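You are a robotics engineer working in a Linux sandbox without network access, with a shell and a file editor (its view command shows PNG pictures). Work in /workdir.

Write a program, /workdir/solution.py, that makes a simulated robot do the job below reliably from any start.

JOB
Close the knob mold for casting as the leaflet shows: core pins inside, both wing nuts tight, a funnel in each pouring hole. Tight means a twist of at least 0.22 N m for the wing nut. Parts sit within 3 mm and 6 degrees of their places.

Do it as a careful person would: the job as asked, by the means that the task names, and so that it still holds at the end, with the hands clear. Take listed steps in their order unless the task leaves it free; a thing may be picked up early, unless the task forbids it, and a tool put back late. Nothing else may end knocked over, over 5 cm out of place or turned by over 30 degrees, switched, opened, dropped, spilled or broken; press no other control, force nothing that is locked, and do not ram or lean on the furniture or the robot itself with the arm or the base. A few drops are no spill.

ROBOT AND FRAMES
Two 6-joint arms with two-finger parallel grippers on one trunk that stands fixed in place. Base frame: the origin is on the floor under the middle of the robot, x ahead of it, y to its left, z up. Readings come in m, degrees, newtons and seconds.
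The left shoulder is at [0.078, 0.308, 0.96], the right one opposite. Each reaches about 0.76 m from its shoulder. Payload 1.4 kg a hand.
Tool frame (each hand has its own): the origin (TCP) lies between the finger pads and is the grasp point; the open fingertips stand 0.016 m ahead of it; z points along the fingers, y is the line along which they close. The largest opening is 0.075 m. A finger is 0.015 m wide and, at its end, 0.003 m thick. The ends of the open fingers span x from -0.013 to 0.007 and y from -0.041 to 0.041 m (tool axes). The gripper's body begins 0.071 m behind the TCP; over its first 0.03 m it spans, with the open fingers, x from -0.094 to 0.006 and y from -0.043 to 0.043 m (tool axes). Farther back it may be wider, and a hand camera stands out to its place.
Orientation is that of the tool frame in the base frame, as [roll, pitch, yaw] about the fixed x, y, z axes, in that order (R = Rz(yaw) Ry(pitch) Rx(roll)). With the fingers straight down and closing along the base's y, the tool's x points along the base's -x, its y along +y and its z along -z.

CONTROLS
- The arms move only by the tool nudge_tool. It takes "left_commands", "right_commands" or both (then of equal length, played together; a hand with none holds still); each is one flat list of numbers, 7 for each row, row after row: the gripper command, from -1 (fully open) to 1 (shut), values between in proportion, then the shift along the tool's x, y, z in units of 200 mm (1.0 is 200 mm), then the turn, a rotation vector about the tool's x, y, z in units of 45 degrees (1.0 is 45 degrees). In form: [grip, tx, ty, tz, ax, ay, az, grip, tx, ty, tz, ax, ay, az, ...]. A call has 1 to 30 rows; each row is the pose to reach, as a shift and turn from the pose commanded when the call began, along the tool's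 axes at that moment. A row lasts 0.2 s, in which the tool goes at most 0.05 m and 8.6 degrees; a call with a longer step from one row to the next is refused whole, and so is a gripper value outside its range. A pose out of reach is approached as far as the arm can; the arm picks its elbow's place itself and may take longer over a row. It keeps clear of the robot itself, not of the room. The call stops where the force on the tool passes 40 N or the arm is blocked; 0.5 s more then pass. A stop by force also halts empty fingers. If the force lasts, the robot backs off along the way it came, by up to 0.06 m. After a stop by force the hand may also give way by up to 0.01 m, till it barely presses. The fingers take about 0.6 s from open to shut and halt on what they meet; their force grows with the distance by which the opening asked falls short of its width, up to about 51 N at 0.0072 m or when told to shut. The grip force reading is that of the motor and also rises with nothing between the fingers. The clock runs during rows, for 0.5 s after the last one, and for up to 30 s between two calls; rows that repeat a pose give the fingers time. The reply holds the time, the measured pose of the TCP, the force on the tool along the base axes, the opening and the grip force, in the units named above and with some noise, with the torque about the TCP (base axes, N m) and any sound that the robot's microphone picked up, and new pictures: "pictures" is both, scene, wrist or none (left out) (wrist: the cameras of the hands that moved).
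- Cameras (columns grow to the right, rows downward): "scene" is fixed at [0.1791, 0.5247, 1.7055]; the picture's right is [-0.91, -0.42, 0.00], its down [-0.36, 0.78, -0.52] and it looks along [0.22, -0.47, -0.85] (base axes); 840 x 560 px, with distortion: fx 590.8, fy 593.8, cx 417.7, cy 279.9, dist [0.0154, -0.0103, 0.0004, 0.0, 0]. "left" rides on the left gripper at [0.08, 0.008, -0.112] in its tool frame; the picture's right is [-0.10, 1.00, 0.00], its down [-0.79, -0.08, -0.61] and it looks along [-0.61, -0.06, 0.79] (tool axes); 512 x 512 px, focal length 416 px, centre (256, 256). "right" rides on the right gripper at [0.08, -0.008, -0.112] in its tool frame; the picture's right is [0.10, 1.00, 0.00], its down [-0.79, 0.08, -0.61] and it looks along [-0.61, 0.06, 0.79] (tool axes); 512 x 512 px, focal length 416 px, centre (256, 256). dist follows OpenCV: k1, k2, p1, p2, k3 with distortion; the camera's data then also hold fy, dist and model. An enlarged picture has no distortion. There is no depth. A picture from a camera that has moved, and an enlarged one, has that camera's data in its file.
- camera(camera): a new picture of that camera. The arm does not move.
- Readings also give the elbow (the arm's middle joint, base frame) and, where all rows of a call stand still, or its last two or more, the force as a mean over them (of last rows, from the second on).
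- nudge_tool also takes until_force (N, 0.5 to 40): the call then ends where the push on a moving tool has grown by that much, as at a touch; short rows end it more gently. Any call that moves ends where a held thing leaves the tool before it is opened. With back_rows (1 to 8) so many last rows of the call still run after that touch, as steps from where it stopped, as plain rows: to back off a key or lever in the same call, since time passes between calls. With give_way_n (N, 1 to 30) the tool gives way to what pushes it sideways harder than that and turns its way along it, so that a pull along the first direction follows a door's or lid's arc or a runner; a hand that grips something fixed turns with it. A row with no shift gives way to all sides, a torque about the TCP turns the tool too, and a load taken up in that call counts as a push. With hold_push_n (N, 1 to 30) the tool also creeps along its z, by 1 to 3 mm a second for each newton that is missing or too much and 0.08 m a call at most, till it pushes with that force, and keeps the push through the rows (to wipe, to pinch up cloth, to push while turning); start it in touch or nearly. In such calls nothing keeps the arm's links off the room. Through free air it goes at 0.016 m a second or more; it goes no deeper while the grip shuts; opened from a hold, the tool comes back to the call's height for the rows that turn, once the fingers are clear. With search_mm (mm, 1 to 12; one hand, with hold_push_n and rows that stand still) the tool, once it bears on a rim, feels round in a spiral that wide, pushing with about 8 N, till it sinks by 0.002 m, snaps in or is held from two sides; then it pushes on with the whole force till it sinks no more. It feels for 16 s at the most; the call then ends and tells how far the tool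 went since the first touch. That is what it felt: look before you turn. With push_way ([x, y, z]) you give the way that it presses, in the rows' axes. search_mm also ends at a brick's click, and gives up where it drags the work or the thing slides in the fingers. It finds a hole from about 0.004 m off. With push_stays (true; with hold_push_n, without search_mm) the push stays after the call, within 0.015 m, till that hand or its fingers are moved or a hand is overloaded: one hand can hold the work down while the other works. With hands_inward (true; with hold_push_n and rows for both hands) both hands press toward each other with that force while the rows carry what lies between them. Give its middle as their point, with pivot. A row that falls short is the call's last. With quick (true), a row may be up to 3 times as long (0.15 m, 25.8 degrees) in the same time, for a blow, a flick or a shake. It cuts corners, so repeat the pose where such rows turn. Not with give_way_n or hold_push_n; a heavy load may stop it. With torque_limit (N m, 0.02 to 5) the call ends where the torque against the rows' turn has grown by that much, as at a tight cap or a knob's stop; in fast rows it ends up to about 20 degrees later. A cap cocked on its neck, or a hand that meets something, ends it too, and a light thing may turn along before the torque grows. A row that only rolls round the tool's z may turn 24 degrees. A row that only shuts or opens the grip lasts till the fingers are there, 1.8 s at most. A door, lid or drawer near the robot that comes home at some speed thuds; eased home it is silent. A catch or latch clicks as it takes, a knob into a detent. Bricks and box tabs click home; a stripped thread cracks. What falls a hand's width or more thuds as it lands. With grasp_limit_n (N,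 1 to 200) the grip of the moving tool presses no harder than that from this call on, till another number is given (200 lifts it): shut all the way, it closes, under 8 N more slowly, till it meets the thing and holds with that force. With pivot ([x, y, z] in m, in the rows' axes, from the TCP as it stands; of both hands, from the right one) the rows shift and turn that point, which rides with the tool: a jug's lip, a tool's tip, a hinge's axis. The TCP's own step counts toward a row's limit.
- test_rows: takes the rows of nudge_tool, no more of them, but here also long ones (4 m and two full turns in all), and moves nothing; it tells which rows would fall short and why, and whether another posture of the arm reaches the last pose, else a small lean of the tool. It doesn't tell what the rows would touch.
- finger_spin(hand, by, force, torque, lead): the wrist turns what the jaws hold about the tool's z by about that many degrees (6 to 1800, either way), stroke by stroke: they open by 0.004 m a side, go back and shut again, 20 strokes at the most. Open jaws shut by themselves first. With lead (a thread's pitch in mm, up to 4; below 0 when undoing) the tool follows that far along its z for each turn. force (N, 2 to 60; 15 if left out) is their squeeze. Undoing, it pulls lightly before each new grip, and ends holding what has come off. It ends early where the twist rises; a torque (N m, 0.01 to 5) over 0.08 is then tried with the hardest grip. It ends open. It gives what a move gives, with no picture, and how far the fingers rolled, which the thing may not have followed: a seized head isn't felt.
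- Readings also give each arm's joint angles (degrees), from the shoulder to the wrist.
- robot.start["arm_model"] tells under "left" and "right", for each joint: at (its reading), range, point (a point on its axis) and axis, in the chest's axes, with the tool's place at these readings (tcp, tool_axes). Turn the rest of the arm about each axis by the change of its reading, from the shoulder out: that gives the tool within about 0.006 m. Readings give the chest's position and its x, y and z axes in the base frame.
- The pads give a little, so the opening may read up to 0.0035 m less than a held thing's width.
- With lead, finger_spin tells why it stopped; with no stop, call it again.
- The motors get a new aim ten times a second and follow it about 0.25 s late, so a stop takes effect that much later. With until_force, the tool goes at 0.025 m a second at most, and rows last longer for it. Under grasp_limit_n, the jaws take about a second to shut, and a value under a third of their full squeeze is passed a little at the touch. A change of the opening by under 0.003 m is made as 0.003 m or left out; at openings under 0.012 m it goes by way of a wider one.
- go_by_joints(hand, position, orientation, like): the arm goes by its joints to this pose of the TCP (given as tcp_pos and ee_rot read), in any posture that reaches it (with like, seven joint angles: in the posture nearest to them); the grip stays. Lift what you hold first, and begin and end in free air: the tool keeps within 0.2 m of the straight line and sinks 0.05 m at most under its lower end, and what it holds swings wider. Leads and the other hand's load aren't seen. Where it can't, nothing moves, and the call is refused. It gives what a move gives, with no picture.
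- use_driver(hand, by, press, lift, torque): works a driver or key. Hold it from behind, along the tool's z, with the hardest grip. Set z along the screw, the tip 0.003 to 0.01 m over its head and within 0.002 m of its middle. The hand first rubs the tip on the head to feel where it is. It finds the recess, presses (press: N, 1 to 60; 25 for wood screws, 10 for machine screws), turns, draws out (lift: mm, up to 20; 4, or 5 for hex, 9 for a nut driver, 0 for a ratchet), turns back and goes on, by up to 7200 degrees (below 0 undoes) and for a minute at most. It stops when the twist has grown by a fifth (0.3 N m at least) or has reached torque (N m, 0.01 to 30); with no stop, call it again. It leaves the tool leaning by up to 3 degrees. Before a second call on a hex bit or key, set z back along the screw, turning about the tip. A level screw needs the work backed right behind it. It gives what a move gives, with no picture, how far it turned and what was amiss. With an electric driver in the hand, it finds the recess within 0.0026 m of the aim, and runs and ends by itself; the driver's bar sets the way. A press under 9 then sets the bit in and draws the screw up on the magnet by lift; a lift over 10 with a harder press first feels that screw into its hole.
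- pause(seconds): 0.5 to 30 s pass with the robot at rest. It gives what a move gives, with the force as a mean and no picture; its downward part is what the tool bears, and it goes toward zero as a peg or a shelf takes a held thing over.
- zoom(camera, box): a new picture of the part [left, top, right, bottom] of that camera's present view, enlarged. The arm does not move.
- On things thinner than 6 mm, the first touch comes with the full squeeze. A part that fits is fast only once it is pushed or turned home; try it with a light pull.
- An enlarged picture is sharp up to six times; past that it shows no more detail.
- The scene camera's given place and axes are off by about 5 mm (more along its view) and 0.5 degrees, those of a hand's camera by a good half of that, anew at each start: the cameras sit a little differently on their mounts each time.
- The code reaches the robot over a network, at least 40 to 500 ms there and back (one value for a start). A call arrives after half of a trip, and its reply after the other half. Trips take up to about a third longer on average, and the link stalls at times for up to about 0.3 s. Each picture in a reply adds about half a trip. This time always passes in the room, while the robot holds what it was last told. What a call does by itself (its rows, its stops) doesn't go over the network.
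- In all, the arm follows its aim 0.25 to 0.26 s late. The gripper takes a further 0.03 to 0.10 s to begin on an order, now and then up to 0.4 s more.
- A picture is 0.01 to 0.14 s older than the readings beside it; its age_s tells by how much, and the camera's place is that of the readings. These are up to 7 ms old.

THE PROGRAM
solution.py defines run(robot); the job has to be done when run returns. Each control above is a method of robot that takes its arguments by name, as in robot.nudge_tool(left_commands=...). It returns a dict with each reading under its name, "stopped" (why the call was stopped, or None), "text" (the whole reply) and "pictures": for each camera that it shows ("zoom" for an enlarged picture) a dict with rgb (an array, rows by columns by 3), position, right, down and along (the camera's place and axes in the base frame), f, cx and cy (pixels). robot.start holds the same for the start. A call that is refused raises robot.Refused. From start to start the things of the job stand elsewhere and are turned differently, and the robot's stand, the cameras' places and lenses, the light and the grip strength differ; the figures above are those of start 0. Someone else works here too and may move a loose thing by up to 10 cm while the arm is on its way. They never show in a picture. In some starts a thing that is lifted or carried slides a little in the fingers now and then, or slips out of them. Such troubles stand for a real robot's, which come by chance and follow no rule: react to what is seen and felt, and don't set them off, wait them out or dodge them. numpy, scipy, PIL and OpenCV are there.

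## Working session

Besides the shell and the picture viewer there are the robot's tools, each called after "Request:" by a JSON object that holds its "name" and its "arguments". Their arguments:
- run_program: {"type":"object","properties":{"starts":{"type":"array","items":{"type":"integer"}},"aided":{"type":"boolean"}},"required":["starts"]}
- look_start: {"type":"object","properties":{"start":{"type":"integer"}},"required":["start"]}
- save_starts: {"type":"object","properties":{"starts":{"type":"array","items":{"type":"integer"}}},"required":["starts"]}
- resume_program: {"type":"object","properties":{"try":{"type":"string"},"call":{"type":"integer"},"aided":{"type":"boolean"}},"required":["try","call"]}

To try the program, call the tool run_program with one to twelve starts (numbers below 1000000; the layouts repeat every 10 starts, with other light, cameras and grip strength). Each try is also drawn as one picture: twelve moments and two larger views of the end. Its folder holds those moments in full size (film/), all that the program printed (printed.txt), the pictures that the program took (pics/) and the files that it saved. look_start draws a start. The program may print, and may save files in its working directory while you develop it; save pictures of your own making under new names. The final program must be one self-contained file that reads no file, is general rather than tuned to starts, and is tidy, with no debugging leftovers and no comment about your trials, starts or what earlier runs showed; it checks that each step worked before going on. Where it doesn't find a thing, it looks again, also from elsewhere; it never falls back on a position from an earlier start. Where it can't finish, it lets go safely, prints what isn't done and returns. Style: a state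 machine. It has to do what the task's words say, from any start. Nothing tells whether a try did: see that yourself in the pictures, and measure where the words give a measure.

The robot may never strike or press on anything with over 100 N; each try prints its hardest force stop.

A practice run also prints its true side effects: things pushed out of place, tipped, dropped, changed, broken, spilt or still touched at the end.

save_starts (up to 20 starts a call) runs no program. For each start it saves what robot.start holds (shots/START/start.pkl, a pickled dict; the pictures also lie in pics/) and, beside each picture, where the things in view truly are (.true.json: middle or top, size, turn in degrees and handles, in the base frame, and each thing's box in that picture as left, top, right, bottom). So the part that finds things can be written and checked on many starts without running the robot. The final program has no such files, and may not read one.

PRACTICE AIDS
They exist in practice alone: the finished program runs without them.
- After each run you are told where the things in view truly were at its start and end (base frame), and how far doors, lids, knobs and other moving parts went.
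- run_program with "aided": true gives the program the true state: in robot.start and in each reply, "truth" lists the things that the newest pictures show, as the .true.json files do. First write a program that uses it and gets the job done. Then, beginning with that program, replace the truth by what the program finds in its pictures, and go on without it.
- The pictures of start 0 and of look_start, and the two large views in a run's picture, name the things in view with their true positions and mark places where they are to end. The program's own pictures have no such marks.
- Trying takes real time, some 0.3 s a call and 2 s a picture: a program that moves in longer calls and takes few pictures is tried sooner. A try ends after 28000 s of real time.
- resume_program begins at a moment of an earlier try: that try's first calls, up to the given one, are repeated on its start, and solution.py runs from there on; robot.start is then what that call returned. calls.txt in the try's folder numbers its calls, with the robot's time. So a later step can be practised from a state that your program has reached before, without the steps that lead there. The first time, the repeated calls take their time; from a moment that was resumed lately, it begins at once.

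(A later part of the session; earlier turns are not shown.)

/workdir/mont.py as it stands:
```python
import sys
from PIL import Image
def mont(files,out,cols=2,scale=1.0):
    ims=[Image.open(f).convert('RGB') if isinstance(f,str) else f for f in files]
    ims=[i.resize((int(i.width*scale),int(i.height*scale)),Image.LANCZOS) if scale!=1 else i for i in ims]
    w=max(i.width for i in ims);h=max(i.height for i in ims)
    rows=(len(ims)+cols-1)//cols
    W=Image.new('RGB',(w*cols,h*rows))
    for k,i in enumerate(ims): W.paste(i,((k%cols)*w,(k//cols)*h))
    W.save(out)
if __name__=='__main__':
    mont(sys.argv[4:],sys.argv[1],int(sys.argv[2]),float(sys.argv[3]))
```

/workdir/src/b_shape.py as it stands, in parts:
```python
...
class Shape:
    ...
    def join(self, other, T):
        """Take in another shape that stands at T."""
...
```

View /workdir/v/a.png

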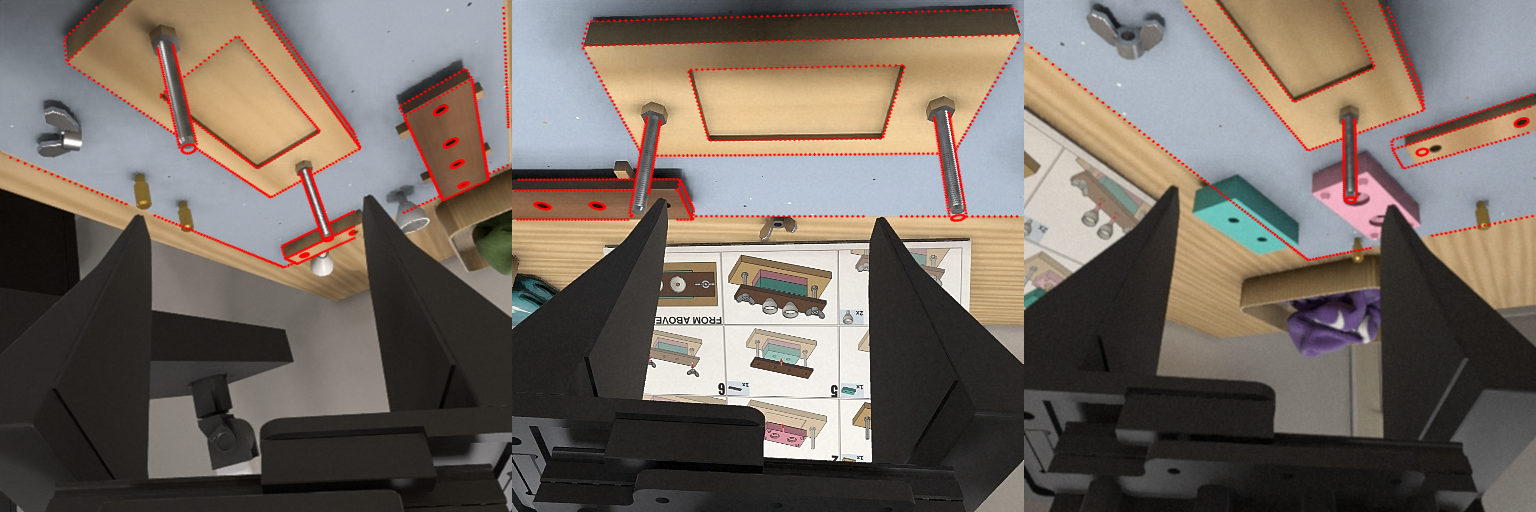

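```bash
cd /workdir && ls && wc -l src/*.py *.py
```

```text
dev.py
dims.py
fitdims.py
main.py
mont.py
pics
plot.py
pnp.pkl
pnp.py
probe.py
runs
shots
solution.py
src
start0
t.py
v
   90 src/a_geo.py
  142 src/b_shape.py
  103 src/c_parts.py
  200 src/d_view.py
   67 src/f_kin.py
   21 dev.py
   79 dims.py
   24 fitdims.py
   17 main.py
   12 mont.py
   16 plot.py
   25 pnp.py
   21 probe.py
  587 solution.py
   35 t.py
 1439 total
```

```bash
cd /workdir && cat src/a_geo.py src/b_shape.py src/c_parts.py
```

```text
import time

import cv2
import numpy as np
from scipy import ndimage
from scipy.spatial import ConvexHull
from scipy.spatial.transform import Rotation

MM = 1e-3
DEG = np.pi / 180
EX, EY, EZ = np.eye(3)


# ---------------------------------------------------------------- frames

def norm(v):
    return float(np.linalg.norm(v))


def unit(v):
    v = np.asarray(v, float)
    return v / np.maximum(np.linalg.norm(v, axis=-1, keepdims=True), 1e-12)


def rot(vector):
    return cv2.Rodrigues(np.asarray(vector, float))[0]


def rotvec(R):
    return Rotation.from_matrix(R).as_rotvec()


def frame(R=None, p=(0, 0, 0)):
    T = np.eye(4)
    if R is not None:
        T[:3, :3] = R
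    T[:3, 3] = p
    return T


def shift(x=0.0, y=0.0, z=0.0):
    return frame(None, (x, y, z))


def turn(axis, angle):
    return frame(rot(np.asarray(axis, float) * angle))


def inv(T):
    return frame(T[:3, :3].T, -T[:3, :3].T @ T[:3, 3])


def apply(T, points):
    return np.asarray(points, float) @ T[:3, :3].T + T[:3, 3]


def moved(T, step):
    """T shifted by step[:3] and turned about its own origin by step[3:], both in the outer axes."""
    return frame(rot(step[3:]) @ T[:3, :3], T[:3, 3] + step[:3])


def gap(A, B):
    """The step that takes B to A."""
    return np.r_[A[:3, 3] - B[:3, 3], rotvec(A[:3, :3] @ B[:3, :3].T)]


def raised(T, dz):
    return shift(z=dz) @ T


def heading(v):
    return float(np.arctan2(v[1], v[0]))


def wrap(angle, period=2 * np.pi):
    return (angle + period / 2) % period - period / 2


def tilt(T):
    return float(np.arccos(np.clip(T[2, 2], -1, 1)))


def aligning(a, b):
    """The smallest rotation that takes direction a to direction b."""
    axis = np.cross(a, b)
    return rot(unit(axis) * np.arctan2(norm(axis), np.dot(a, b)))


def levelled(T):
    return frame(aligning(T[:3, 2], EZ) @ T[:3, :3], T[:3, 3])


# ---------------------------------------------------------------- shapes

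class Hull:
    """A convex solid, as its corners and its bounding planes."""

    def __init__(self, corners):
        hull = ConvexHull(corners)
        self.corners = np.asarray(corners, float)[hull.vertices]
        self.planes = np.unique(np.round(hull.equations, 7), axis=0)
        self.centre = self.corners.mean(0)
        self.radius = float(np.linalg.norm(self.corners - self.centre, axis=1).max())

    def distance(self, points):
        """A lower bound of each point's distance from the solid; below zero inside it."""
        return (points @ self.planes[:, :3].T + self.planes[:, 3]).max(-1)

    def hides(self, eye, points, grow):
        """Whether the solid, grown by a margin, lies between the eye and each point."""
        start = self.planes[:, :3] @ eye + self.planes[:, 3] - grow
        slope = (points - eye) @ self.planes[:, :3].T
        slope = np.where(np.abs(slope) < 1e-12, 1e-12, slope)
        t = -start / slope
        enter = np.where(slope < 0, t, 0).max(1)
        leave = np.where(slope > 0, t, 1).min(1)
        return enter < np.minimum(leave, 1)


class Shape:
    """What a camera can see of a thing (edges, outlines of round bodies) and the solids it is made of.

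    All building methods take millimetres."""

    def __init__(self, spacing=2.0):
        self.spacing = spacing
        self.edges = np.zeros((0, 13))    # point, tangent, normals of the two faces, weight
        self.cones = []
        self.hulls = []

    def _add(self, points, tangents, first, second, weight):
        columns = np.broadcast_arrays(points * MM, unit(tangents), unit(first), unit(second))
        self.edges = np.vstack([self.edges, np.c_[np.hstack(columns), np.full(len(points), weight)]])

    def line(self, a, b, first, second, weight=1.0):
        a, b = np.array(a, float), np.array(b, float)
        count = max(2, int(norm(b - a) / self.spacing))
        along = (np.arange(count)[:, None] + 0.5) / count
        self._add(a + along * (b - a), b - a, first, second, weight)
        return self

    def ring(self, x, y, z, radius, first=(0, 1), second=(0, 1), weight=1.0):
        """A level circle; the normals of its two faces are given as (outward, upward)."""
        count = max(20, int(2 * np.pi * radius / min(self.spacing, 1.5)))
        a = np.arange(count) * 2 * np.pi / count
        out = np.c_[np.cos(a), np.sin(a), 0 * a]
        self._add((x, y, z) + radius * out, np.cross(EZ, out), first[0] * out + first[1] * EZ,
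                  second[0] * out + second[1] * EZ, weight)
        return self

    def solid(self, corners):
        self.hulls.append(Hull(np.asarray(corners, float) * MM))
        return self

    def prism(self, outline, low, high, foot=0.5, weight=1.0):
        """An upright prism over a convex, counter-clockwise outline."""
        outline = np.array(outline, float)
        sides = np.roll(outline, -1, 0) - outline
        normals = np.c_[sides[:, 1], -sides[:, 0], np.zeros(len(sides))]
        for i, (a, side) in enumerate(zip(outline, sides)):
            self.line((*a, high), (*(a + side), high), normals[i], EZ, weight)
            self.line((*a, low), (*a, high), normals[i], normals[i - 1], weight * 0.5)
            if foot:
                self.line((*a, low), (*(a + side), low), normals[i], -EZ, weight * foot)
        return self.solid([(*a, z) for a in outline for z in (low, high)])

    def box(self, length, width, low, high, x=0.0, y=0.0, foot=0.5, weight=1.0):
        signs = np.array([(-1, -1), (1, -1), (1, 1), (-1, 1)])
        return self.prism((x, y) + signs * (length / 2, width / 2), low, high, foot, weight)

    def lathe(self, profile, x=0.0, y=0.0, rings=None, weight=1.0):
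        """A round body from its (radius, height) profile, bottom to top; rings weighs each circle."""
        profile = np.array(profile, float)
        steps = np.diff(profile, axis=0)
        normals = np.vstack([(0, -1), np.c_[steps[:, 1], -steps[:, 0]], (0, 1)])
        a = np.arange(16) * np.pi / 8
        for i, (r, z) in enumerate(profile):
            if rings is None or rings[i]:
                self.ring(x, y, z, r, normals[i], normals[i + 1], weight * (1 if rings is None else rings[i]))
        for (r0, z0), (r1, z1) in zip(profile, profile[1:]):
            if z1 - z0 > 0.1:
                self.solid([(x + r * np.cos(t), y + r * np.sin(t), z) for t in a for r, z in ((r0, z0), (r1, z1))])
            if z1 - z0 > 2:
                count = max(2, int((z1 - z0) / min(self.spacing, 1.5)))
                self.cones.append((np.eye(4), np.array([x, y, r0, z0, r1, z1]) * MM, count, weight))
        return self

    def join(self, other, T):
        """Take in another shape that stands at T."""
        e = other.edges
        turned = [e[:, i:i + 3] @ T[:3, :3].T for i in (3, 6, 9)]
        self.edges = np.vstack([self.edges, np.c_[apply(T, e[:, :3]), np.hstack(turned), e[:, 12]]])
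        self.cones += [(T @ F, *rest) for F, *rest in other.cones]
        self.hulls += [Hull(apply(T, hull.corners)) for hull in other.hulls]
        return self

    def corners(self):
        return np.vstack([hull.corners for hull in self.hulls])

    def hides(self, eye, points, grow):
        hidden = np.zeros(len(points), bool)
        rays = unit(points - eye)
        for hull in self.hulls:
            off = np.linalg.norm(np.cross(rays, hull.centre - eye), axis=1)
            near = (off < hull.radius + 2 * abs(grow)) & ~hidden
            if near.any():
                hidden[near] = hull.hides(eye, points[near], grow)
        return hidden

    def contour(self, eye):
        """Points, tangents and weights of all the lines seen from a place in the shape's frame."""
        e = self.edges
        to_eye = unit(eye - e[:, :3])
        first, second = (e[:, 6:9] * to_eye).sum(1), (e[:, 9:12] * to_eye).sum(1)
        seen = np.maximum(first, second) > 0.08
        points, tangents, weights = [e[seen, :3]], [e[seen, 3:6]], [e[seen, 12]]
        for F, (x, y, r0, z0, r1, z1), count, weight in self.cones:
            local = apply(inv(F), eye) - (x, y, 0)
            reach = r0 + (r1 - r0) * (local[2] - z0) / (z1 - z0)
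            if abs(reach) >= norm(local[:2]):
                continue
            along = (np.arange(count)[:, None] + 0.5) / count
            for sign in (1, -1):
                angle = heading(local) + sign * np.arccos(reach / norm(local[:2]))
                out = np.array([np.cos(angle), np.sin(angle), 0])
                a, b = apply(F, [(x, y, z0) + r0 * out, (x, y, z1) + r1 * out])
                points.append(a + along * (b - a))
                tangents.append(np.tile(unit(b - a), (count, 1)))
                weights.append(np.full(count, weight))
        points, tangents, weights = np.vstack(points), np.vstack(tangents), np.concatenate(weights)
        seen = ~self.hides(eye, points + 0.3 * MM * unit(eye - points), -0.15 * MM)
        return points[seen], tangents[seen], weights[seen]


# ---------------------------------------------------------------- the parts (millimetres; origin under the middle)

TABLE_Z, MAT_Z = 0.740, 0.751
BASE_TOP, POCKET_FLOOR, STUD_TOP, STUD_X = 17.0, 13.0, 88.5, 82.0
PINK_TOP, TEAL_TOP, PLATE_TOP, CAVITY_X = 24.0, 27.7, 10.0, 24.0


def base_shape():
    shape = Shape(3).box(210, 90, 0, BASE_TOP)
    rim = [(-55.6, -28.8), (55.6, -28.8), (55.6, 28.8), (-55.6, 28.8)]
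    for a, b in zip(rim, rim[1:] + rim[:1]):
        shape.line((*a, BASE_TOP), (*b, BASE_TOP), EZ, EZ)
    for x in (-STUD_X, STUD_X):
        shape.lathe([(3.85, BASE_TOP + 6.5), (3.85, STUD_TOP - 1), (3, STUD_TOP)], x, rings=(0, 0, 1))
        shape.solid([(x + 7.5 * np.cos(a), 7.5 * np.sin(a), z) for a in np.arange(8) * np.pi / 4
                     for z in (BASE_TOP, BASE_TOP + 6.5)])
    return shape


def pink_shape():
    shape = Shape(2).box(110, 56, 0.4, PINK_TOP + 0.3)
    for x in (-1, 1):
        shape.ring(x * CAVITY_X, 0, PINK_TOP + 0.3, 12.1)
        for y in (-1, 1):
            shape.lathe([(4.8, PINK_TOP + 0.3), (2.6, PINK_TOP + 5.7)], 46 * x, 19 * y, weight=0.5)
    return shape


def teal_shape():
    shape = Shape(2).box(110, 56, 0, TEAL_TOP)
    return shape.ring(-CAVITY_X, 0, TEAL_TOP, 5.75).ring(CAVITY_X, 0, TEAL_TOP, 5.75)


def plate_shape():
    shape = Shape(3).box(200, 50, 0, PLATE_TOP)
    for x in (-1, 1):
        shape.ring(x * CAVITY_X, 0, PLATE_TOP, 5.8).ring(x * STUD_X, 0, PLATE_TOP, 4.9)
    return shape


def pin_shape():
    profile = [(3.2, 0), (4, 0.8), (4, 10.4), (6, 10.4), (6, 28.4), (4.55, 30)]
    return Shape(0.8).lathe(profile, rings=(0.7, 0, 0, 1, 0.6, 0.6))


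def funnel_shape():
    profile = [(4.2, 0), (4.95, 0.8), (4.95, 17), (7.85, 17), (17, 33), (17, 45)]
    return Shape(1.2).lathe(profile, rings=(0.7, 0, 0, 0.7, 0.1, 1)).ring(0, 0, 45, 15.3)


def nut_shape():
    shape = Shape(1).lathe([(8.3, 0), (8.3, 10.5)]).ring(0, 0, 10.5, 4.2).ring(0, 0, 0, 4.2, (0, -1), (0, -1))
    outline = [(6.2, 10.5), (7.8, 2.1), (12, 3.3), (21, 12.2), (22, 19.3), (18.2, 23), (11.3, 21.2)]
    wing = Shape(1).prism(outline, -1.8, 1.8, foot=1)
    for angle in (0, np.pi):
        shape.join(wing, turn(EZ, angle) @ turn(EX, np.pi / 2))
    return shape


def board_shape():
    """The work board with its two racks and the plate's rests; the origin is the middle of its mat."""
    shape = Shape(5).box(320, 660, -11, -1, foot=0, weight=0)
    mat = [(-157, -327), (157, -327), (157, 327), (-157, 327)]
    for a, b in zip(mat, mat[1:] + mat[:1]):
        shape.line((*a, 0), (*b, 0), EZ, EZ)
    shape.edges = shape.edges[shape.edges[:, 12] > 0]
    shape.spacing = 3
    shape.box(110, 34, 0, 19, -65, -270).ring(-30, -270, 19, 6).ring(-100, -270, 19, 6)
    shape.box(110, 30, 0, 12, -75, 160).ring(-40, 160, 12, 5).ring(-110, 160, 12, 5)
    return shape.box(70, 10, 0, 10, 100, -135, foot=0).box(70, 10, 0, 10, 100, -245, foot=0)


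# ---------------------------------------------------------------- the gripper (millimetres, tool frame)

def finger_lines(opening):
    """The fingers' outlines as the hand's own camera sees them."""
    shape = Shape(1.5)
    inner = np.array([(5.5, 0, 14.5), (-5.6, 0, 14), (-18.7, 0.3, 0.5), (-51.1, 2.4, -36.5)])
    outer = np.array([(5.5, 2.9, 14.5), (8.2, 6.2, -15.7), (9.1, 17.3, -43.5)])
    for side in (-1, 1):
        near, far = ((line + (0, opening / MM / 2, 0)) * (1, side, 1) for line in (inner, outer))
        for a, b in zip(near, near[1:]):
            shape.line(a, b, -side * EY, -side * EY)
        for a, b in zip(far, far[1:]):
            shape.line(a, b, EX, EX)
        shape.line(near[0], far[0], EX, EX, 3)
    return shape


FINGER_CUTS = [(16, -6, 6, 3), (0, -19, 7, 4.6), (-16, -33, 8.2, 6.3), (-44, -58, 9, 17.5), (-66, -94, 9, 25)]


def gripper_solids(opening):
    """The fingers, from their cuts (z, least x, most x, thickness), and the gripper's body."""
    shape = Shape()
    half = opening / MM / 2
    for side in (-1, 1):
        for cuts in zip(FINGER_CUTS, FINGER_CUTS[1:]):
            shape.solid([(x, side * (half + y), z) for z, *ends, thick in cuts for x in ends for y in (0, thick)])
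    wide = max(48, half + 25)
    return shape.solid([(x, y, z) for x in (-94, 8) for y in (-wide, wide) for z in (-64, -100)])
```

```bash
cd /workdir && cat src/d_view.py src/f_kin.py dev.py probe.py
```

```text
# ---------------------------------------------------------------- pictures and edge fitting

class View:
    """One picture, the pose of its camera, and the things known to stand in the way."""

    def __init__(self, picture, pose=None):
        self.rgb = np.ascontiguousarray(picture['rgb'][..., :3])
        self.f = np.array([picture['f'], picture.get('fy', picture['f'])], float)
        self.centre = np.array([picture['cx'], picture['cy']], float) - 0.5
        if picture.get('dist') is not None:
            K = np.array([[self.f[0], 0, self.centre[0]], [0, self.f[1], self.centre[1]], [0, 0, 1]])
            self.rgb = cv2.undistort(self.rgb, K, np.array(picture['dist'], float))
        if pose is None:
            U, _, V = np.linalg.svd(np.array([picture['right'], picture['down'], picture['along']], float).T)
            pose = frame(U @ V, picture['position'])
        self.pose = pose
        self.size = np.array(self.rgb.shape[1::-1])
        self.screens = []
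        self._smooth = {}

    def smooth(self, sigma):
        if sigma not in self._smooth:
            self._smooth[sigma] = cv2.GaussianBlur(self.rgb.astype(np.float32), (0, 0), sigma)
        return self._smooth[sigma]

    def local(self, points):
        return (np.asarray(points, float) - self.pose[:3, 3]) @ self.pose[:3, :3]

    def project(self, points):
        c = self.local(points)
        return c[..., :2] / np.maximum(c[..., 2:], 1e-3) * self.f + self.centre

    def ray(self, pixels):
        flat = (np.asarray(pixels, float) - self.centre) / self.f
        return np.concatenate([flat, np.ones_like(flat[..., :1])], -1) @ self.pose[:3, :3].T

    def on_level(self, pixels, z):
        ray = self.ray(pixels)
        return self.pose[:3, 3] + ray * (z - self.pose[2, 3]) / np.minimum(ray[..., 2:], -1e-3)

    def scale(self, point):
        """Pixels to the metre at a point."""
        return self.f[0] / max(self.local(point)[2], 0.02)

    def shows(self, points, own=None, border=3):
        """Which points lie in the picture with no known thing (but their own) in front of them."""
        pixels = self.project(points)
        seen = ((pixels > border) & (pixels < self.size - 1 - border)).all(1) & (self.local(points)[:, 2] > 0.02)
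        for name, shape, T, grow in self.screens:
            if name != own and seen.any():
                back = inv(T)
                seen[seen] = ~shape.hides(apply(back, self.pose[:3, 3]), apply(back, points[seen]), grow)
        return seen

    def visible(self, shape, T, own=None):
        points, tangents, weights = shape.contour(apply(inv(T), self.pose[:3, 3]))
        seen = self.shows(apply(T, points), own)
        return points[seen], tangents[seen], weights[seen]

    def normals(self, points, tangents):
        """The pixels of points on lines, and the lines' normals in the picture."""
        pixels = self.project(points)
        along = unit(self.project(points + 0.1 * MM * tangents) - pixels)
        return pixels, np.stack([-along[..., 1], along[..., 0]], -1)

    def sample(self, pixels, sigma):
        pixels = pixels.astype(np.float32)
        return cv2.remap(self.smooth(sigma), pixels[..., 0], pixels[..., 1], cv2.INTER_LINEAR,
                         borderMode=cv2.BORDER_REPLICATE)

    def steps(self, pixels, normals, reach):
        """How sharply the colour changes at each pixel's distance along the normals."""
        offsets = np.arange(-reach - 1, reach + 2, dtype=float)
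        across = np.c_[normals[:, 1], -normals[:, 0]]
        line = pixels[:, None] + offsets[None, :, None] * normals[:, None]
        colour = sum(self.sample(line + side * across[:, None], 0.8) for side in (-1.5, 0, 1.5)) / 3
        change = (colour[:, 2:] - colour[:, :-2]) / 2
        level = colour[:, 1:-1].mean(-1)
        return np.linalg.norm(change, axis=-1) * np.sqrt(128 / (level + 20))

    def edges_near(self, pixels, normals, reach):
        """For each pixel, the distance along its normal to the likeliest edge, and that edge's strength."""
        span = int(np.ceil(reach)) + 1
        strength = self.steps(pixels, normals, span)
        left, middle, right = strength[:, :-2], strength[:, 1:-1], strength[:, 2:]
        offsets = np.arange(-span + 1, span)
        merit = np.where((middle >= left) & (middle > right), middle / (middle + 2 * EDGE_STEP), 0)
        best = (merit * np.exp(-0.5 * (offsets / (0.8 * reach)) ** 2)).argmax(1)
        rows = np.arange(len(pixels))
        a, b, c = left[rows, best], middle[rows, best], right[rows, best]
        found = merit[rows, best] > 0
        fine = np.where(found, 0.5 * (a - c) / np.minimum(a - 2 * b + c, -1e-6), 0)
        return offsets[best] + fine, np.where(found, b, 0)


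EDGE_STEP = 4.0     # a colour step per pixel that counts as a fair edge


def edge_terms(view, shape, T, reach, own=None):
    """Misses (pixels) of the shape's lines at T, their slopes against a step of T, weights and strengths."""
    points, tangents, weights = view.visible(shape, T, own)
    if len(points) < 4:
        return np.zeros(0), np.zeros((0, 6)), np.zeros(0), np.zeros(0)
    world = apply(T, points)
    pixels, normals = view.normals(world, tangents @ T[:3, :3].T)
    miss, strength = view.edges_near(pixels, normals, reach)
    c = view.local(world)
    scaled = normals * view.f
    slope = np.c_[scaled / c[:, 2:], -(scaled * c[:, :2]).sum(1) / c[:, 2] ** 2] @ view.pose[:3, :3].T
    return miss, np.c_[slope, np.cross(world - T[:3, 3], slope)], weights, strength


def trust(miss, strength, reach):
    return strength ** 2 / (strength ** 2 + EDGE_STEP ** 2) / (1 + (miss / max(0.3 * reach, 0.6)) ** 2) ** 2


def spread(position, angle, axes=None):
    """A prior on a pose, from standard deviations in mm and degrees along the given axes."""
    sigma = np.r_[np.broadcast_to(position, 3) * MM, np.broadcast_to(angle, 3) * DEG]
    B = np.kron(np.eye(2), np.eye(3) if axes is None else axes)
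    return B @ np.diag(sigma ** -2.0) @ B.T


class Fit:
    """A pose fitted to edges: the share of its lines that were found, and how well each way is known."""

    def __init__(self, pose, support, count, information):
        self.pose, self.support, self.count, self.information = pose, support, count, information


def fit_pose(views, shape, start, prior, reach=3 * MM, own=None, expected=None):
    """Move a shape from its start until its lines lie on the pictures' edges."""
    T = start
    expected = start if expected is None else expected
    for stage in (1, 1, 0.7, 0.5, 0.35, 0.25, 0.15, 0, 0):
        rows = []
        for view in views:
            pixels = float(np.clip(stage * reach * view.scale(T[:3, 3]), 2.5, 60))
            miss, slope, weights, strength = edge_terms(view, shape, T, pixels, own)
            rows.append((miss, slope, weights, strength, np.full(len(miss), pixels)))
        miss, slope, weights, strength, pixels = (np.concatenate(column) for column in zip(*rows))
        if len(miss) < 8:
            return Fit(T, 0.0, len(miss), np.zeros((6, 6)))
        step = np.zeros(6)
        noise = np.maximum(0.3 * pixels, 1.0)
        for _ in range(3):
            left = (miss - slope @ step) / np.maximum(0.3 * pixels, 0.6)
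            w = weights * strength ** 2 / (strength ** 2 + EDGE_STEP ** 2) / (1 + left ** 2) ** 2 / noise ** 2
            information = slope.T @ (slope * w[:, None])
            step = np.linalg.solve(information + prior, slope.T @ (w * miss) + prior @ gap(expected, T))
        T = moved(T, step)
    found = (np.abs(miss - slope @ step) < 1.3) & (strength > 0.6 * EDGE_STEP)
    return Fit(T, float(weights[found].sum() / weights.sum()), len(miss), information)


def edge_maps(view, cell):
    """Edge strength (0 to 1) for eight directions, at one value per cell of pixels."""
    small = cv2.resize(view.smooth(0.8), None, fx=1 / cell, fy=1 / cell, interpolation=cv2.INTER_AREA)
    gain = np.sqrt(128 / (small.mean(-1) + 20)) / 8
    gx, gy = cv2.Sobel(small, -1, 1, 0), cv2.Sobel(small, -1, 0, 1)
    maps = []
    for angle in np.arange(8) * np.pi / 8:
        across, along = (np.linalg.norm(gx * np.cos(a) + gy * np.sin(a), axis=-1) * gain
                         for a in (angle, angle + np.pi / 2))
        strength = np.maximum(across - along, 0)
        maps.append(cv2.GaussianBlur(strength / (strength + 2 * EDGE_STEP), (0, 0), 0.6))
    return np.array(maps, np.float32)


def search_pose(view, shape, poses, radius, own=None, level=True, keep=1, cell=None):
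    """The best of some poses, each slid about by up to a radius (on a level, or across the view)."""
    scale = view.scale(poses[0][:3, 3])
    cell = cell or int(np.clip(round(radius * scale / 18), 2, 6))
    span = int(np.clip(radius * scale / cell, 1, 40))
    maps = np.pad(edge_maps(view, cell), ((0, 0), (span, span), (span, span)), constant_values=0.1)
    windows = np.lib.stride_tricks.sliding_window_view(maps, (2 * span + 1,) * 2, axis=(1, 2))
    dv, du = np.mgrid[-span:span + 1, -span:span + 1]
    favour = 1 - 0.1 * (du ** 2 + dv ** 2) / span ** 2
    results = []
    for T in poses:
        points, tangents, weights = view.visible(shape, T, own)
        if len(points) < 12:
            continue
        every = len(points) // 250 + 1
        world, weights = apply(T, points[::every]), weights[::every]
        pixels, normals = view.normals(world, tangents[::every] @ T[:3, :3].T)
        u, v = np.minimum((pixels + 0.5) // cell, np.array(windows.shape[2:0:-1]) - 1).astype(int).T
        way = np.round(np.arctan2(normals[:, 1], normals[:, 0]) * 8 / np.pi).astype(int) % 8
        score = np.tensordot(weights, windows[way, v, u], 1) / (weights.sum() + 5) * favour
        best = np.unravel_index(score.argmax(), score.shape)
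        middle = world.mean(0)
        pixel = view.project(middle) + cell * np.array([du[best], dv[best]])
        if level:
            there = view.on_level(pixel, middle[2])
        else:
            there = view.pose[:3, 3] + unit(view.ray(pixel)) * norm(middle - view.pose[:3, 3])
        results.append((float(score[best]), shift(*(there - middle)) @ T))
    return sorted(results, key=lambda result: -result[0])[:keep]


# ---------------------------------------------------------------- arm kinematics

class Chain:
    """The six joints of one arm, in radians and in the base frame."""

    USED = [0, 1, 3, 4, 5, 6]

    def __init__(self, start, hand):
        model = start['arm_model'][hand]
        chest = frame(np.array(start['chest axes'], float).T, start['chest position'])
        self.at = np.array(model['at'])[self.USED] * DEG
        self.range = np.array(model['range'])[self.USED] * DEG
        self.points = apply(chest, np.array(model['point'])[self.USED])
        self.axes = unit(np.array(model['axis'])[self.USED] @ chest[:3, :3].T)
        U, _, V = np.linalg.svd(np.array(model['tool_axes'], float).T)
        self.tool = chest @ frame(U @ V, model['tcp'])
        foot, shoulder, elbow, wrist = self.points[:4]
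        self.foot = np.array([foot[0], foot[1], shoulder[2]])
        self.lead = norm((shoulder - foot)[:2])
        self.upper, self.fore = norm(elbow - shoulder), norm(wrist - elbow)
        cross = self.points[4] + self.axes[4] * np.dot(self.points[5] - self.points[4], self.axes[4])
        self.neck = norm(cross - wrist)
        self.cross = apply(inv(self.tool), cross)
        self.signs = np.array([np.sign(self.axes[0][2]), 1, 1, 1, 0, -np.sign(self.axes[5] @ self.tool[:3, 2])])
        self.signs[4] = np.sign(self.axes[4] @ np.cross(self.tool[:3, 2], self.axes[3]))
        self.zero = np.zeros(6)
        self.zero = wrap(self.at - self.solve(self.tool)[0])

    def links(self, q):
        """The tool's pose, and a point on and the direction of each joint's axis."""
        T = np.eye(4)
        points, axes = np.zeros((6, 3)), np.zeros((6, 3))
        for i in range(6):
            points[i], axes[i] = apply(T, self.points[i]), T[:3, :3] @ self.axes[i]
            R = rot(self.axes[i] * (q[i] - self.at[i]))
            T = T @ frame(R, self.points[i] - R @ self.points[i])
        return T @ self.tool, points, axes

    def pose(self, q):
        return self.links(q)[0]

    def jacobian(self, q):
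        T, points, axes = self.links(q)
        return np.vstack([np.cross(axes, T[:3, 3] - points).T, axes.T])

    def solve(self, T):
        """Joint angles for tool poses (elbow up), and how much room (radians) the tightest joint has left."""
        x, z = T[..., :3, 0], T[..., :3, 2]
        cross = T[..., :3, :3] @ self.cross + T[..., :3, 3] - self.foot
        bearing = np.arctan2(cross[..., 1], cross[..., 0])
        out = np.stack([np.cos(bearing), np.sin(bearing), 0 * bearing], -1)
        side = np.cross(EZ, out)
        lean = np.arcsin(np.clip((z * side).sum(-1), -1, 1))
        dip = np.arctan2((z * out).sum(-1), z[..., 2]) % (2 * np.pi)
        r = (cross * out).sum(-1) - self.neck * np.sin(dip) - self.lead
        h = cross[..., 2] - self.neck * np.cos(dip)
        fold = (r * r + h * h - self.upper ** 2 - self.fore ** 2) / (2 * self.upper * self.fore)
        bend = np.arccos(np.clip(fold, -1, 1))
        lift = np.arctan2(r, h) - np.arctan2(self.fore * np.sin(bend), self.upper + self.fore * np.cos(bend))
        back = unit(np.cross(side, z))
        roll = np.arctan2((np.cross(x, back) * z).sum(-1), (x * back).sum(-1))
        q = np.stack([bearing, lift, bend, dip - lift - bend, lean, roll], -1) * self.signs + self.zero
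        room = np.minimum(q - self.range[:, 0], self.range[:, 1] - q).min(-1)
        stretch = np.where(fold < 1, bend, 1 - fold)
        return q, np.minimum(room, 0.5 * (stretch - 14 * DEG))
"""dev helpers: load src modules into one namespace"""
import glob, json, pickle, os, sys
from PIL import Image
from mont import mont
for f in sorted(glob.glob('/workdir/src/[a-y]_*.py')):
    exec(compile(open(f).read(), f, 'exec'), globals())
np.set_printoptions(precision=2, suppress=True, linewidth=160)
def loadpic(path):
    d=json.load(open(path.replace('.png','.json'))); d['rgb']=np.array(Image.open(path).convert('RGB')); return d
def draw(view, items, img=None, scale=1, r=1):
    img=view.rgb.copy() if img is None else img
    if scale!=1 and img.shape[0]==view.rgb.shape[0]: img=cv2.resize(img,None,fx=scale,fy=scale,interpolation=cv2.INTER_CUBIC)
    for k,(shape,T) in enumerate(items):
        P=view.visible(shape,T)[0]
        if not len(P): continue
        uv=(view.project(apply(T,P))+0.5)*scale-0.5
        for u,v in uv: cv2.circle(img,(int(u*16),int(v*16)),int(16*r),[(255,0,0),(0,255,0),(255,255,0),(0,0,255),(255,0,255),(0,255,255)][k%6],-1,cv2.LINE_AA,4)
    return img
def show(imgs,cols=2,scale=1.0,out='/workdir/v/a.png'):
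    mont([Image.fromarray(i) for i in imgs],out,cols,scale)
def fmt(d): return np.r_[d[:3]/MM,d[3:]/DEG]

import pickle
def tool_R(yaw,pitch,roll=0): return rot(EZ*yaw)@rot(-EY*pitch)@rot(EX*roll)@np.diag([-1.,1,-1])
class A:
    def __init__(s,robot,h):
        s.robot,s.h=robot,h; s.ch=Chain(robot.start,h); s.r=robot.start; s.cmd=s.meas()
    def meas(s): return frame(Rotation.from_euler('xyz',s.r[s.h+'_ee_rot'],degrees=True).as_matrix(),s.r[s.h+'_tcp_pos'])
    def path(s,T,a=None):
        a=s.cmd if a is None else a
        d=gap(T,a); n=int(max(1,np.ceil(norm(d[:3])/0.03),np.ceil(norm(d[3:])/DEG/7)))
        return [moved(a,d*i/n) for i in range(1,n+1)]
    def play(s,Ts,grip=-1,**k):
        while Ts:
            part,Ts=Ts[:30],Ts[30:]
            rows=[]
            for T in part:
                X=inv(s.cmd)@T; rows+=[grip]+list(X[:3,3]/0.2)+list(rotvec(X[:3,:3])/DEG/45)
            s.r=s.robot.nudge_tool(**{s.h+'_commands':[float(x) for x in rows]},**{'pictures':'none',**k}); s.cmd=part[-1]
            if s.r['stopped']: print('STOP',s.r['stopped'])
        return s.r
    def go(s,T,**k): return s.play(s.path(T),**k)
```

View /workdir/start0/pics/000_scene.png

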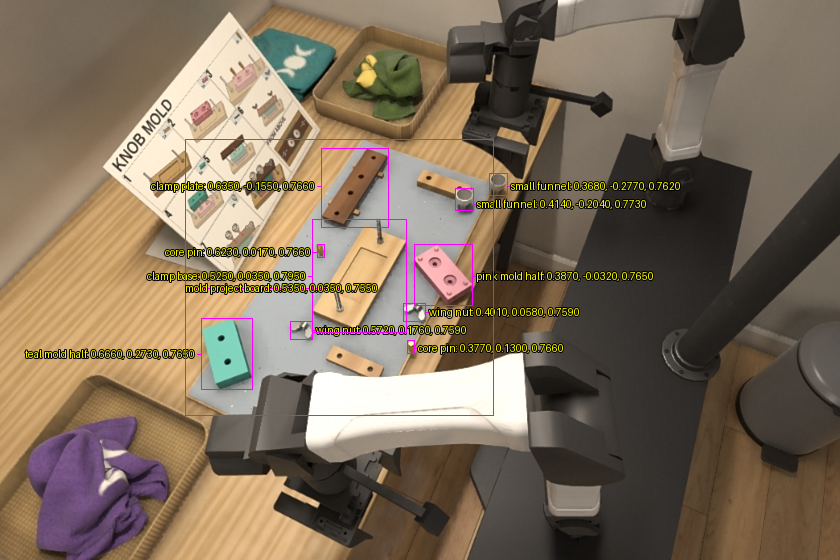

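```bash
cd /workdir && cat main.py mont.py pnp.py && python3 -c "
import json,glob
for s in range(10):
    t=json.load(open(glob.glob(f'shots/{s}/pics/*scene.true.json')[0]))
    t=t if isinstance(t,list) else t.get('things',t)
    if s==0: print(json.dumps(t)[:3500])
"; ls runs
```

```text
def run(robot):
    arms={h:A(robot,h) for h in ('left','right')}
    arms['right'].go(frame(tool_R(0,0),(0.27,-0.40,1.0)))
    a=arms['left']; out=[]
    a.go(frame(tool_R(-30*DEG,10*DEG),(0.43,0.15,0.88)))
    q0=a.ch.solve(a.cmd)[0]
    def rec(tag,q): out.append((tag,q.copy(),a.meas(),{k:v for k,v in a.r.items() if k not in('pictures','text')}))
    q=q0.copy()
    for j in range(6):
        for s in [1]*14+[-1]*22+[1]*8:
            q[j]+=s*0.12*DEG
            a.play([a.ch.pose(q)]); rec(j,q)
    for k in range(4):
        a.r=robot.pause(seconds=3); rec(10,q)
    for k in range(4):
        a.play([a.cmd]*3); rec(11,q)
    pickle.dump((out,robot.start),open('log.pkl','wb'))
import sys
from PIL import Image
def mont(files,out,cols=2,scale=1.0):
    ims=[Image.open(f).convert('RGB') if isinstance(f,str) else f for f in files]
    ims=[i.resize((int(i.width*scale),int(i.height*scale)),Image.LANCZOS) if scale!=1 else i for i in ims]
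    w=max(i.width for i in ims);h=max(i.height for i in ims)
    rows=(len(ims)+cols-1)//cols
    W=Image.new('RGB',(w*cols,h*rows))
    for k,i in enumerate(ims): W.paste(i,((k%cols)*w,(k//cols)*h))
    W.save(out)
if __name__=='__main__':
    mont(sys.argv[4:],sys.argv[1],int(sys.argv[2]),float(sys.argv[3]))
from dev import *
NOM={'left':frame(rot(np.array([-28.45,-31.38,91.8])*DEG),np.array([80.3,7.9,-111.6])*MM),'right':frame(rot(np.array([-30.56,-27.78,81.12])*DEG),np.array([80.3,-7.9,-111.0])*MM)}
def tp(r,h): return frame(Rotation.from_euler('xyz',r[h+'_ee_rot'],degrees=True).as_matrix(),r[h+'_tcp_pos'])
if __name__=='__main__':
  BS=base_shape(); G=gripper_solids(0.075); res={}; ims=[]
  for s in (3,4,16):
    log,st=pickle.load(open(f'runs/006_start{s}/log.pkl','rb'))
    B=[t for t in st['truth'] if t['name']=='clamp base'][0]; TB=frame(rot(-EZ*np.pi/2),(*B['centre'][:2],0.751))
    for h in ('left','right'):
        L=[e for e in log if e['h']==h]
        f=fit_pose([View(e['pic'],NOM[h]) for e in L[:6]],finger_lines(0.075),np.eye(4),spread(3,0.3),6*MM); X=inv(f.pose)@NOM[h]
        out=[]
        for e in L:
            T=tp(e['r'],h); v=View(e['pic'],T@X); v.screens=[('hand',G,T,1.5*MM)]
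            c=search_pose(v,BS,[TB@turn(EZ,a*DEG) for a in range(-8,9,2)],0.045,level=False,keep=3)
            fs=[fit_pose([v],BS,x,spread(15,4),6*MM) for sc,x in c]; fb=max(fs,key=lambda f:f.support)
            true=TB@inv(fb.pose)@T
            out.append((T,true,fb.support,fb.count,e['cmd'],fb.information,fb.pose))
            if s==4 and len(out)%6==0: ims.append(draw(v,[(BS,fb.pose),(BS,TB)]))
        res[s,h]=(out,st,X)
        print(s,h,fmt(gap(f.pose,np.eye(4))))
        if s==4:
          ch=Chain(st,h)
          for T,true,su,n,*_ in out[:12]: print('  ',ch.solve(T)[0]/DEG,fmt(gap(true,T)),(ch.solve(true)[0]-ch.solve(T)[0])/DEG,round(su,2))
  pickle.dump(res,open('pnp.pkl','wb')); show(ims,3,0.8)
[{"name": "pink mold half", "centre": [0.387, -0.032, 0.765], "size": [0.11, 0.056, 0.029], "yaw": -30.0, "tilt": 0, "foot_top_z": [0.751, 0.78], "box": [414, 244, 472, 305]}, {"name": "teal mold half", "centre": [0.666, 0.273, 0.765], "size": [0.11, 0.056, 0.028], "yaw": 137.0, "tilt": 0, "foot_top_z": [0.751, 0.779], "box": [201, 318, 252, 389]}, {"name": "clamp plate", "centre": [0.635, -0.155, 0.766], "size": [0.2, 0.05, 0.01], "yaw": -90.0, "tilt": 0, "foot_top_z": [0.761, 0.771], "box": [321, 148, 388, 227]}, {"name": "core pin", "centre": [0.377, 0.13, 0.766], "size": [0.012, 0.012, 0.03], "yaw": -135.0, "tilt": 0, "foot_top_z": [0.751, 0.781], "box": [407, 340, 414, 353]}, {"name": "small funnel", "centre": [0.414, -0.204, 0.773], "size": [0.034, 0.034, 0.045], "yaw": 139.0, "tilt": 0, "foot_top_z": [0.751, 0.796], "box": [455, 188, 473, 210]}, {"name": "core pin", "centre": [0.623, 0.017, 0.766], "size": [0.012, 0.012, 0.03], "yaw": -171.0, "tilt": 0, "foot_top_z": [0.751, 0.781], "box": [317, 244, 324, 257]}, {"name": "small funnel", "centre": [0.368, -0.277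, 0.762], "size": [0.034, 0.034, 0.045], "yaw": 20.0, "tilt": 0, "foot_top_z": [0.74, 0.785], "box": [489, 173, 507, 195]}, {"name": "wing nut", "centre": [0.401, 0.058, 0.759], "size": [0.044, 0.017, 0.023], "yaw": 171.0, "tilt": 90, "foot_top_z": [0.751, 0.768], "box": [403, 303, 425, 321]}, {"name": "wing nut", "centre": [0.572, 0.176, 0.759], "size": [0.044, 0.017, 0.023], "yaw": 177.0, "tilt": 90, "foot_top_z": [0.751, 0.768], "box": [290, 321, 312, 339]}, {"name": "clamp base", "centre": [0.525, 0.035, 0.795], "size": [0.21, 0.09, 0.088], "yaw": -90.0, "tilt": 0, "foot_top_z": [0.751, 0.839], "box": [312, 219, 406, 332]}, {"name": "mold project board", "centre": [0.535, 0.035, 0.755], "size": [0.66, 0.32, 0.03], "yaw": -90.0, "tilt": 0, "foot_top_z": [0.74, 0.77], "box": [185, 139, 493, 415]}]
002_start6
003_start6
004_start3
004_start7
005_start3
005_start7
006_start16
006_start3
006_start4
007_start5
008_start4
```

```bash
cd /workdir && cat > lay.py <<'E'
import json,glob,pickle
def truth(s):
    out={}
    for f in sorted(glob.glob(f'/workdir/shots/{s}/pics/*.true.json')):
        t=json.load(open(f))
        for e in t: out[(e['name'],tuple(e['centre']))]=e
    return list(out.values())
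if __name__=='__main__':
  for s in range(10):
    seen={}
    for k in (s,s+10):
        for e in truth(k): seen[(e['name'],tuple(round(c,2) for c in e['centre']))]=e
    print('--',s, ' | '.join(f"{e['name'].split()[0] if 'clamp' not in e['name'] else e['name'].split()[1]} {e['centre'][0]*1000:.0f},{e['centre'][1]*1000:.0f} z{e['foot_top_z'][0]*1000-700:.0f} y{e['yaw']:.0f} t{e['tilt']}" for e in sorted(seen.values(),key=lambda e:e['name']) if 'foot_top_z' in e))
E
python3 lay.py; ls runs/004_start3/pics | head -30; ls v
```

```text
000_left.json
000_left.png
000_right.json
000_right.png
000_scene.json
000_scene.png
001_scene.json
001_scene.png
a.png
b.png
m0.png
m1.png
m2.png
n0.png
n1.png
z3.png
z7.pngTraceback (most recent call last):
  File "/workdir/lay.py", line 12, in <module>
    for e in truth(k): seen[(e['name'],tuple(round(c,2) for c in e['centre']))]=e
             ~~~~~^^^
  File "/workdir/lay.py", line 6, in truth
    for e in t: out[(e['name'],tuple(e['centre']))]=e
                     ~^^^^^^^^
TypeError: string indices must be integers, not 'str'
```

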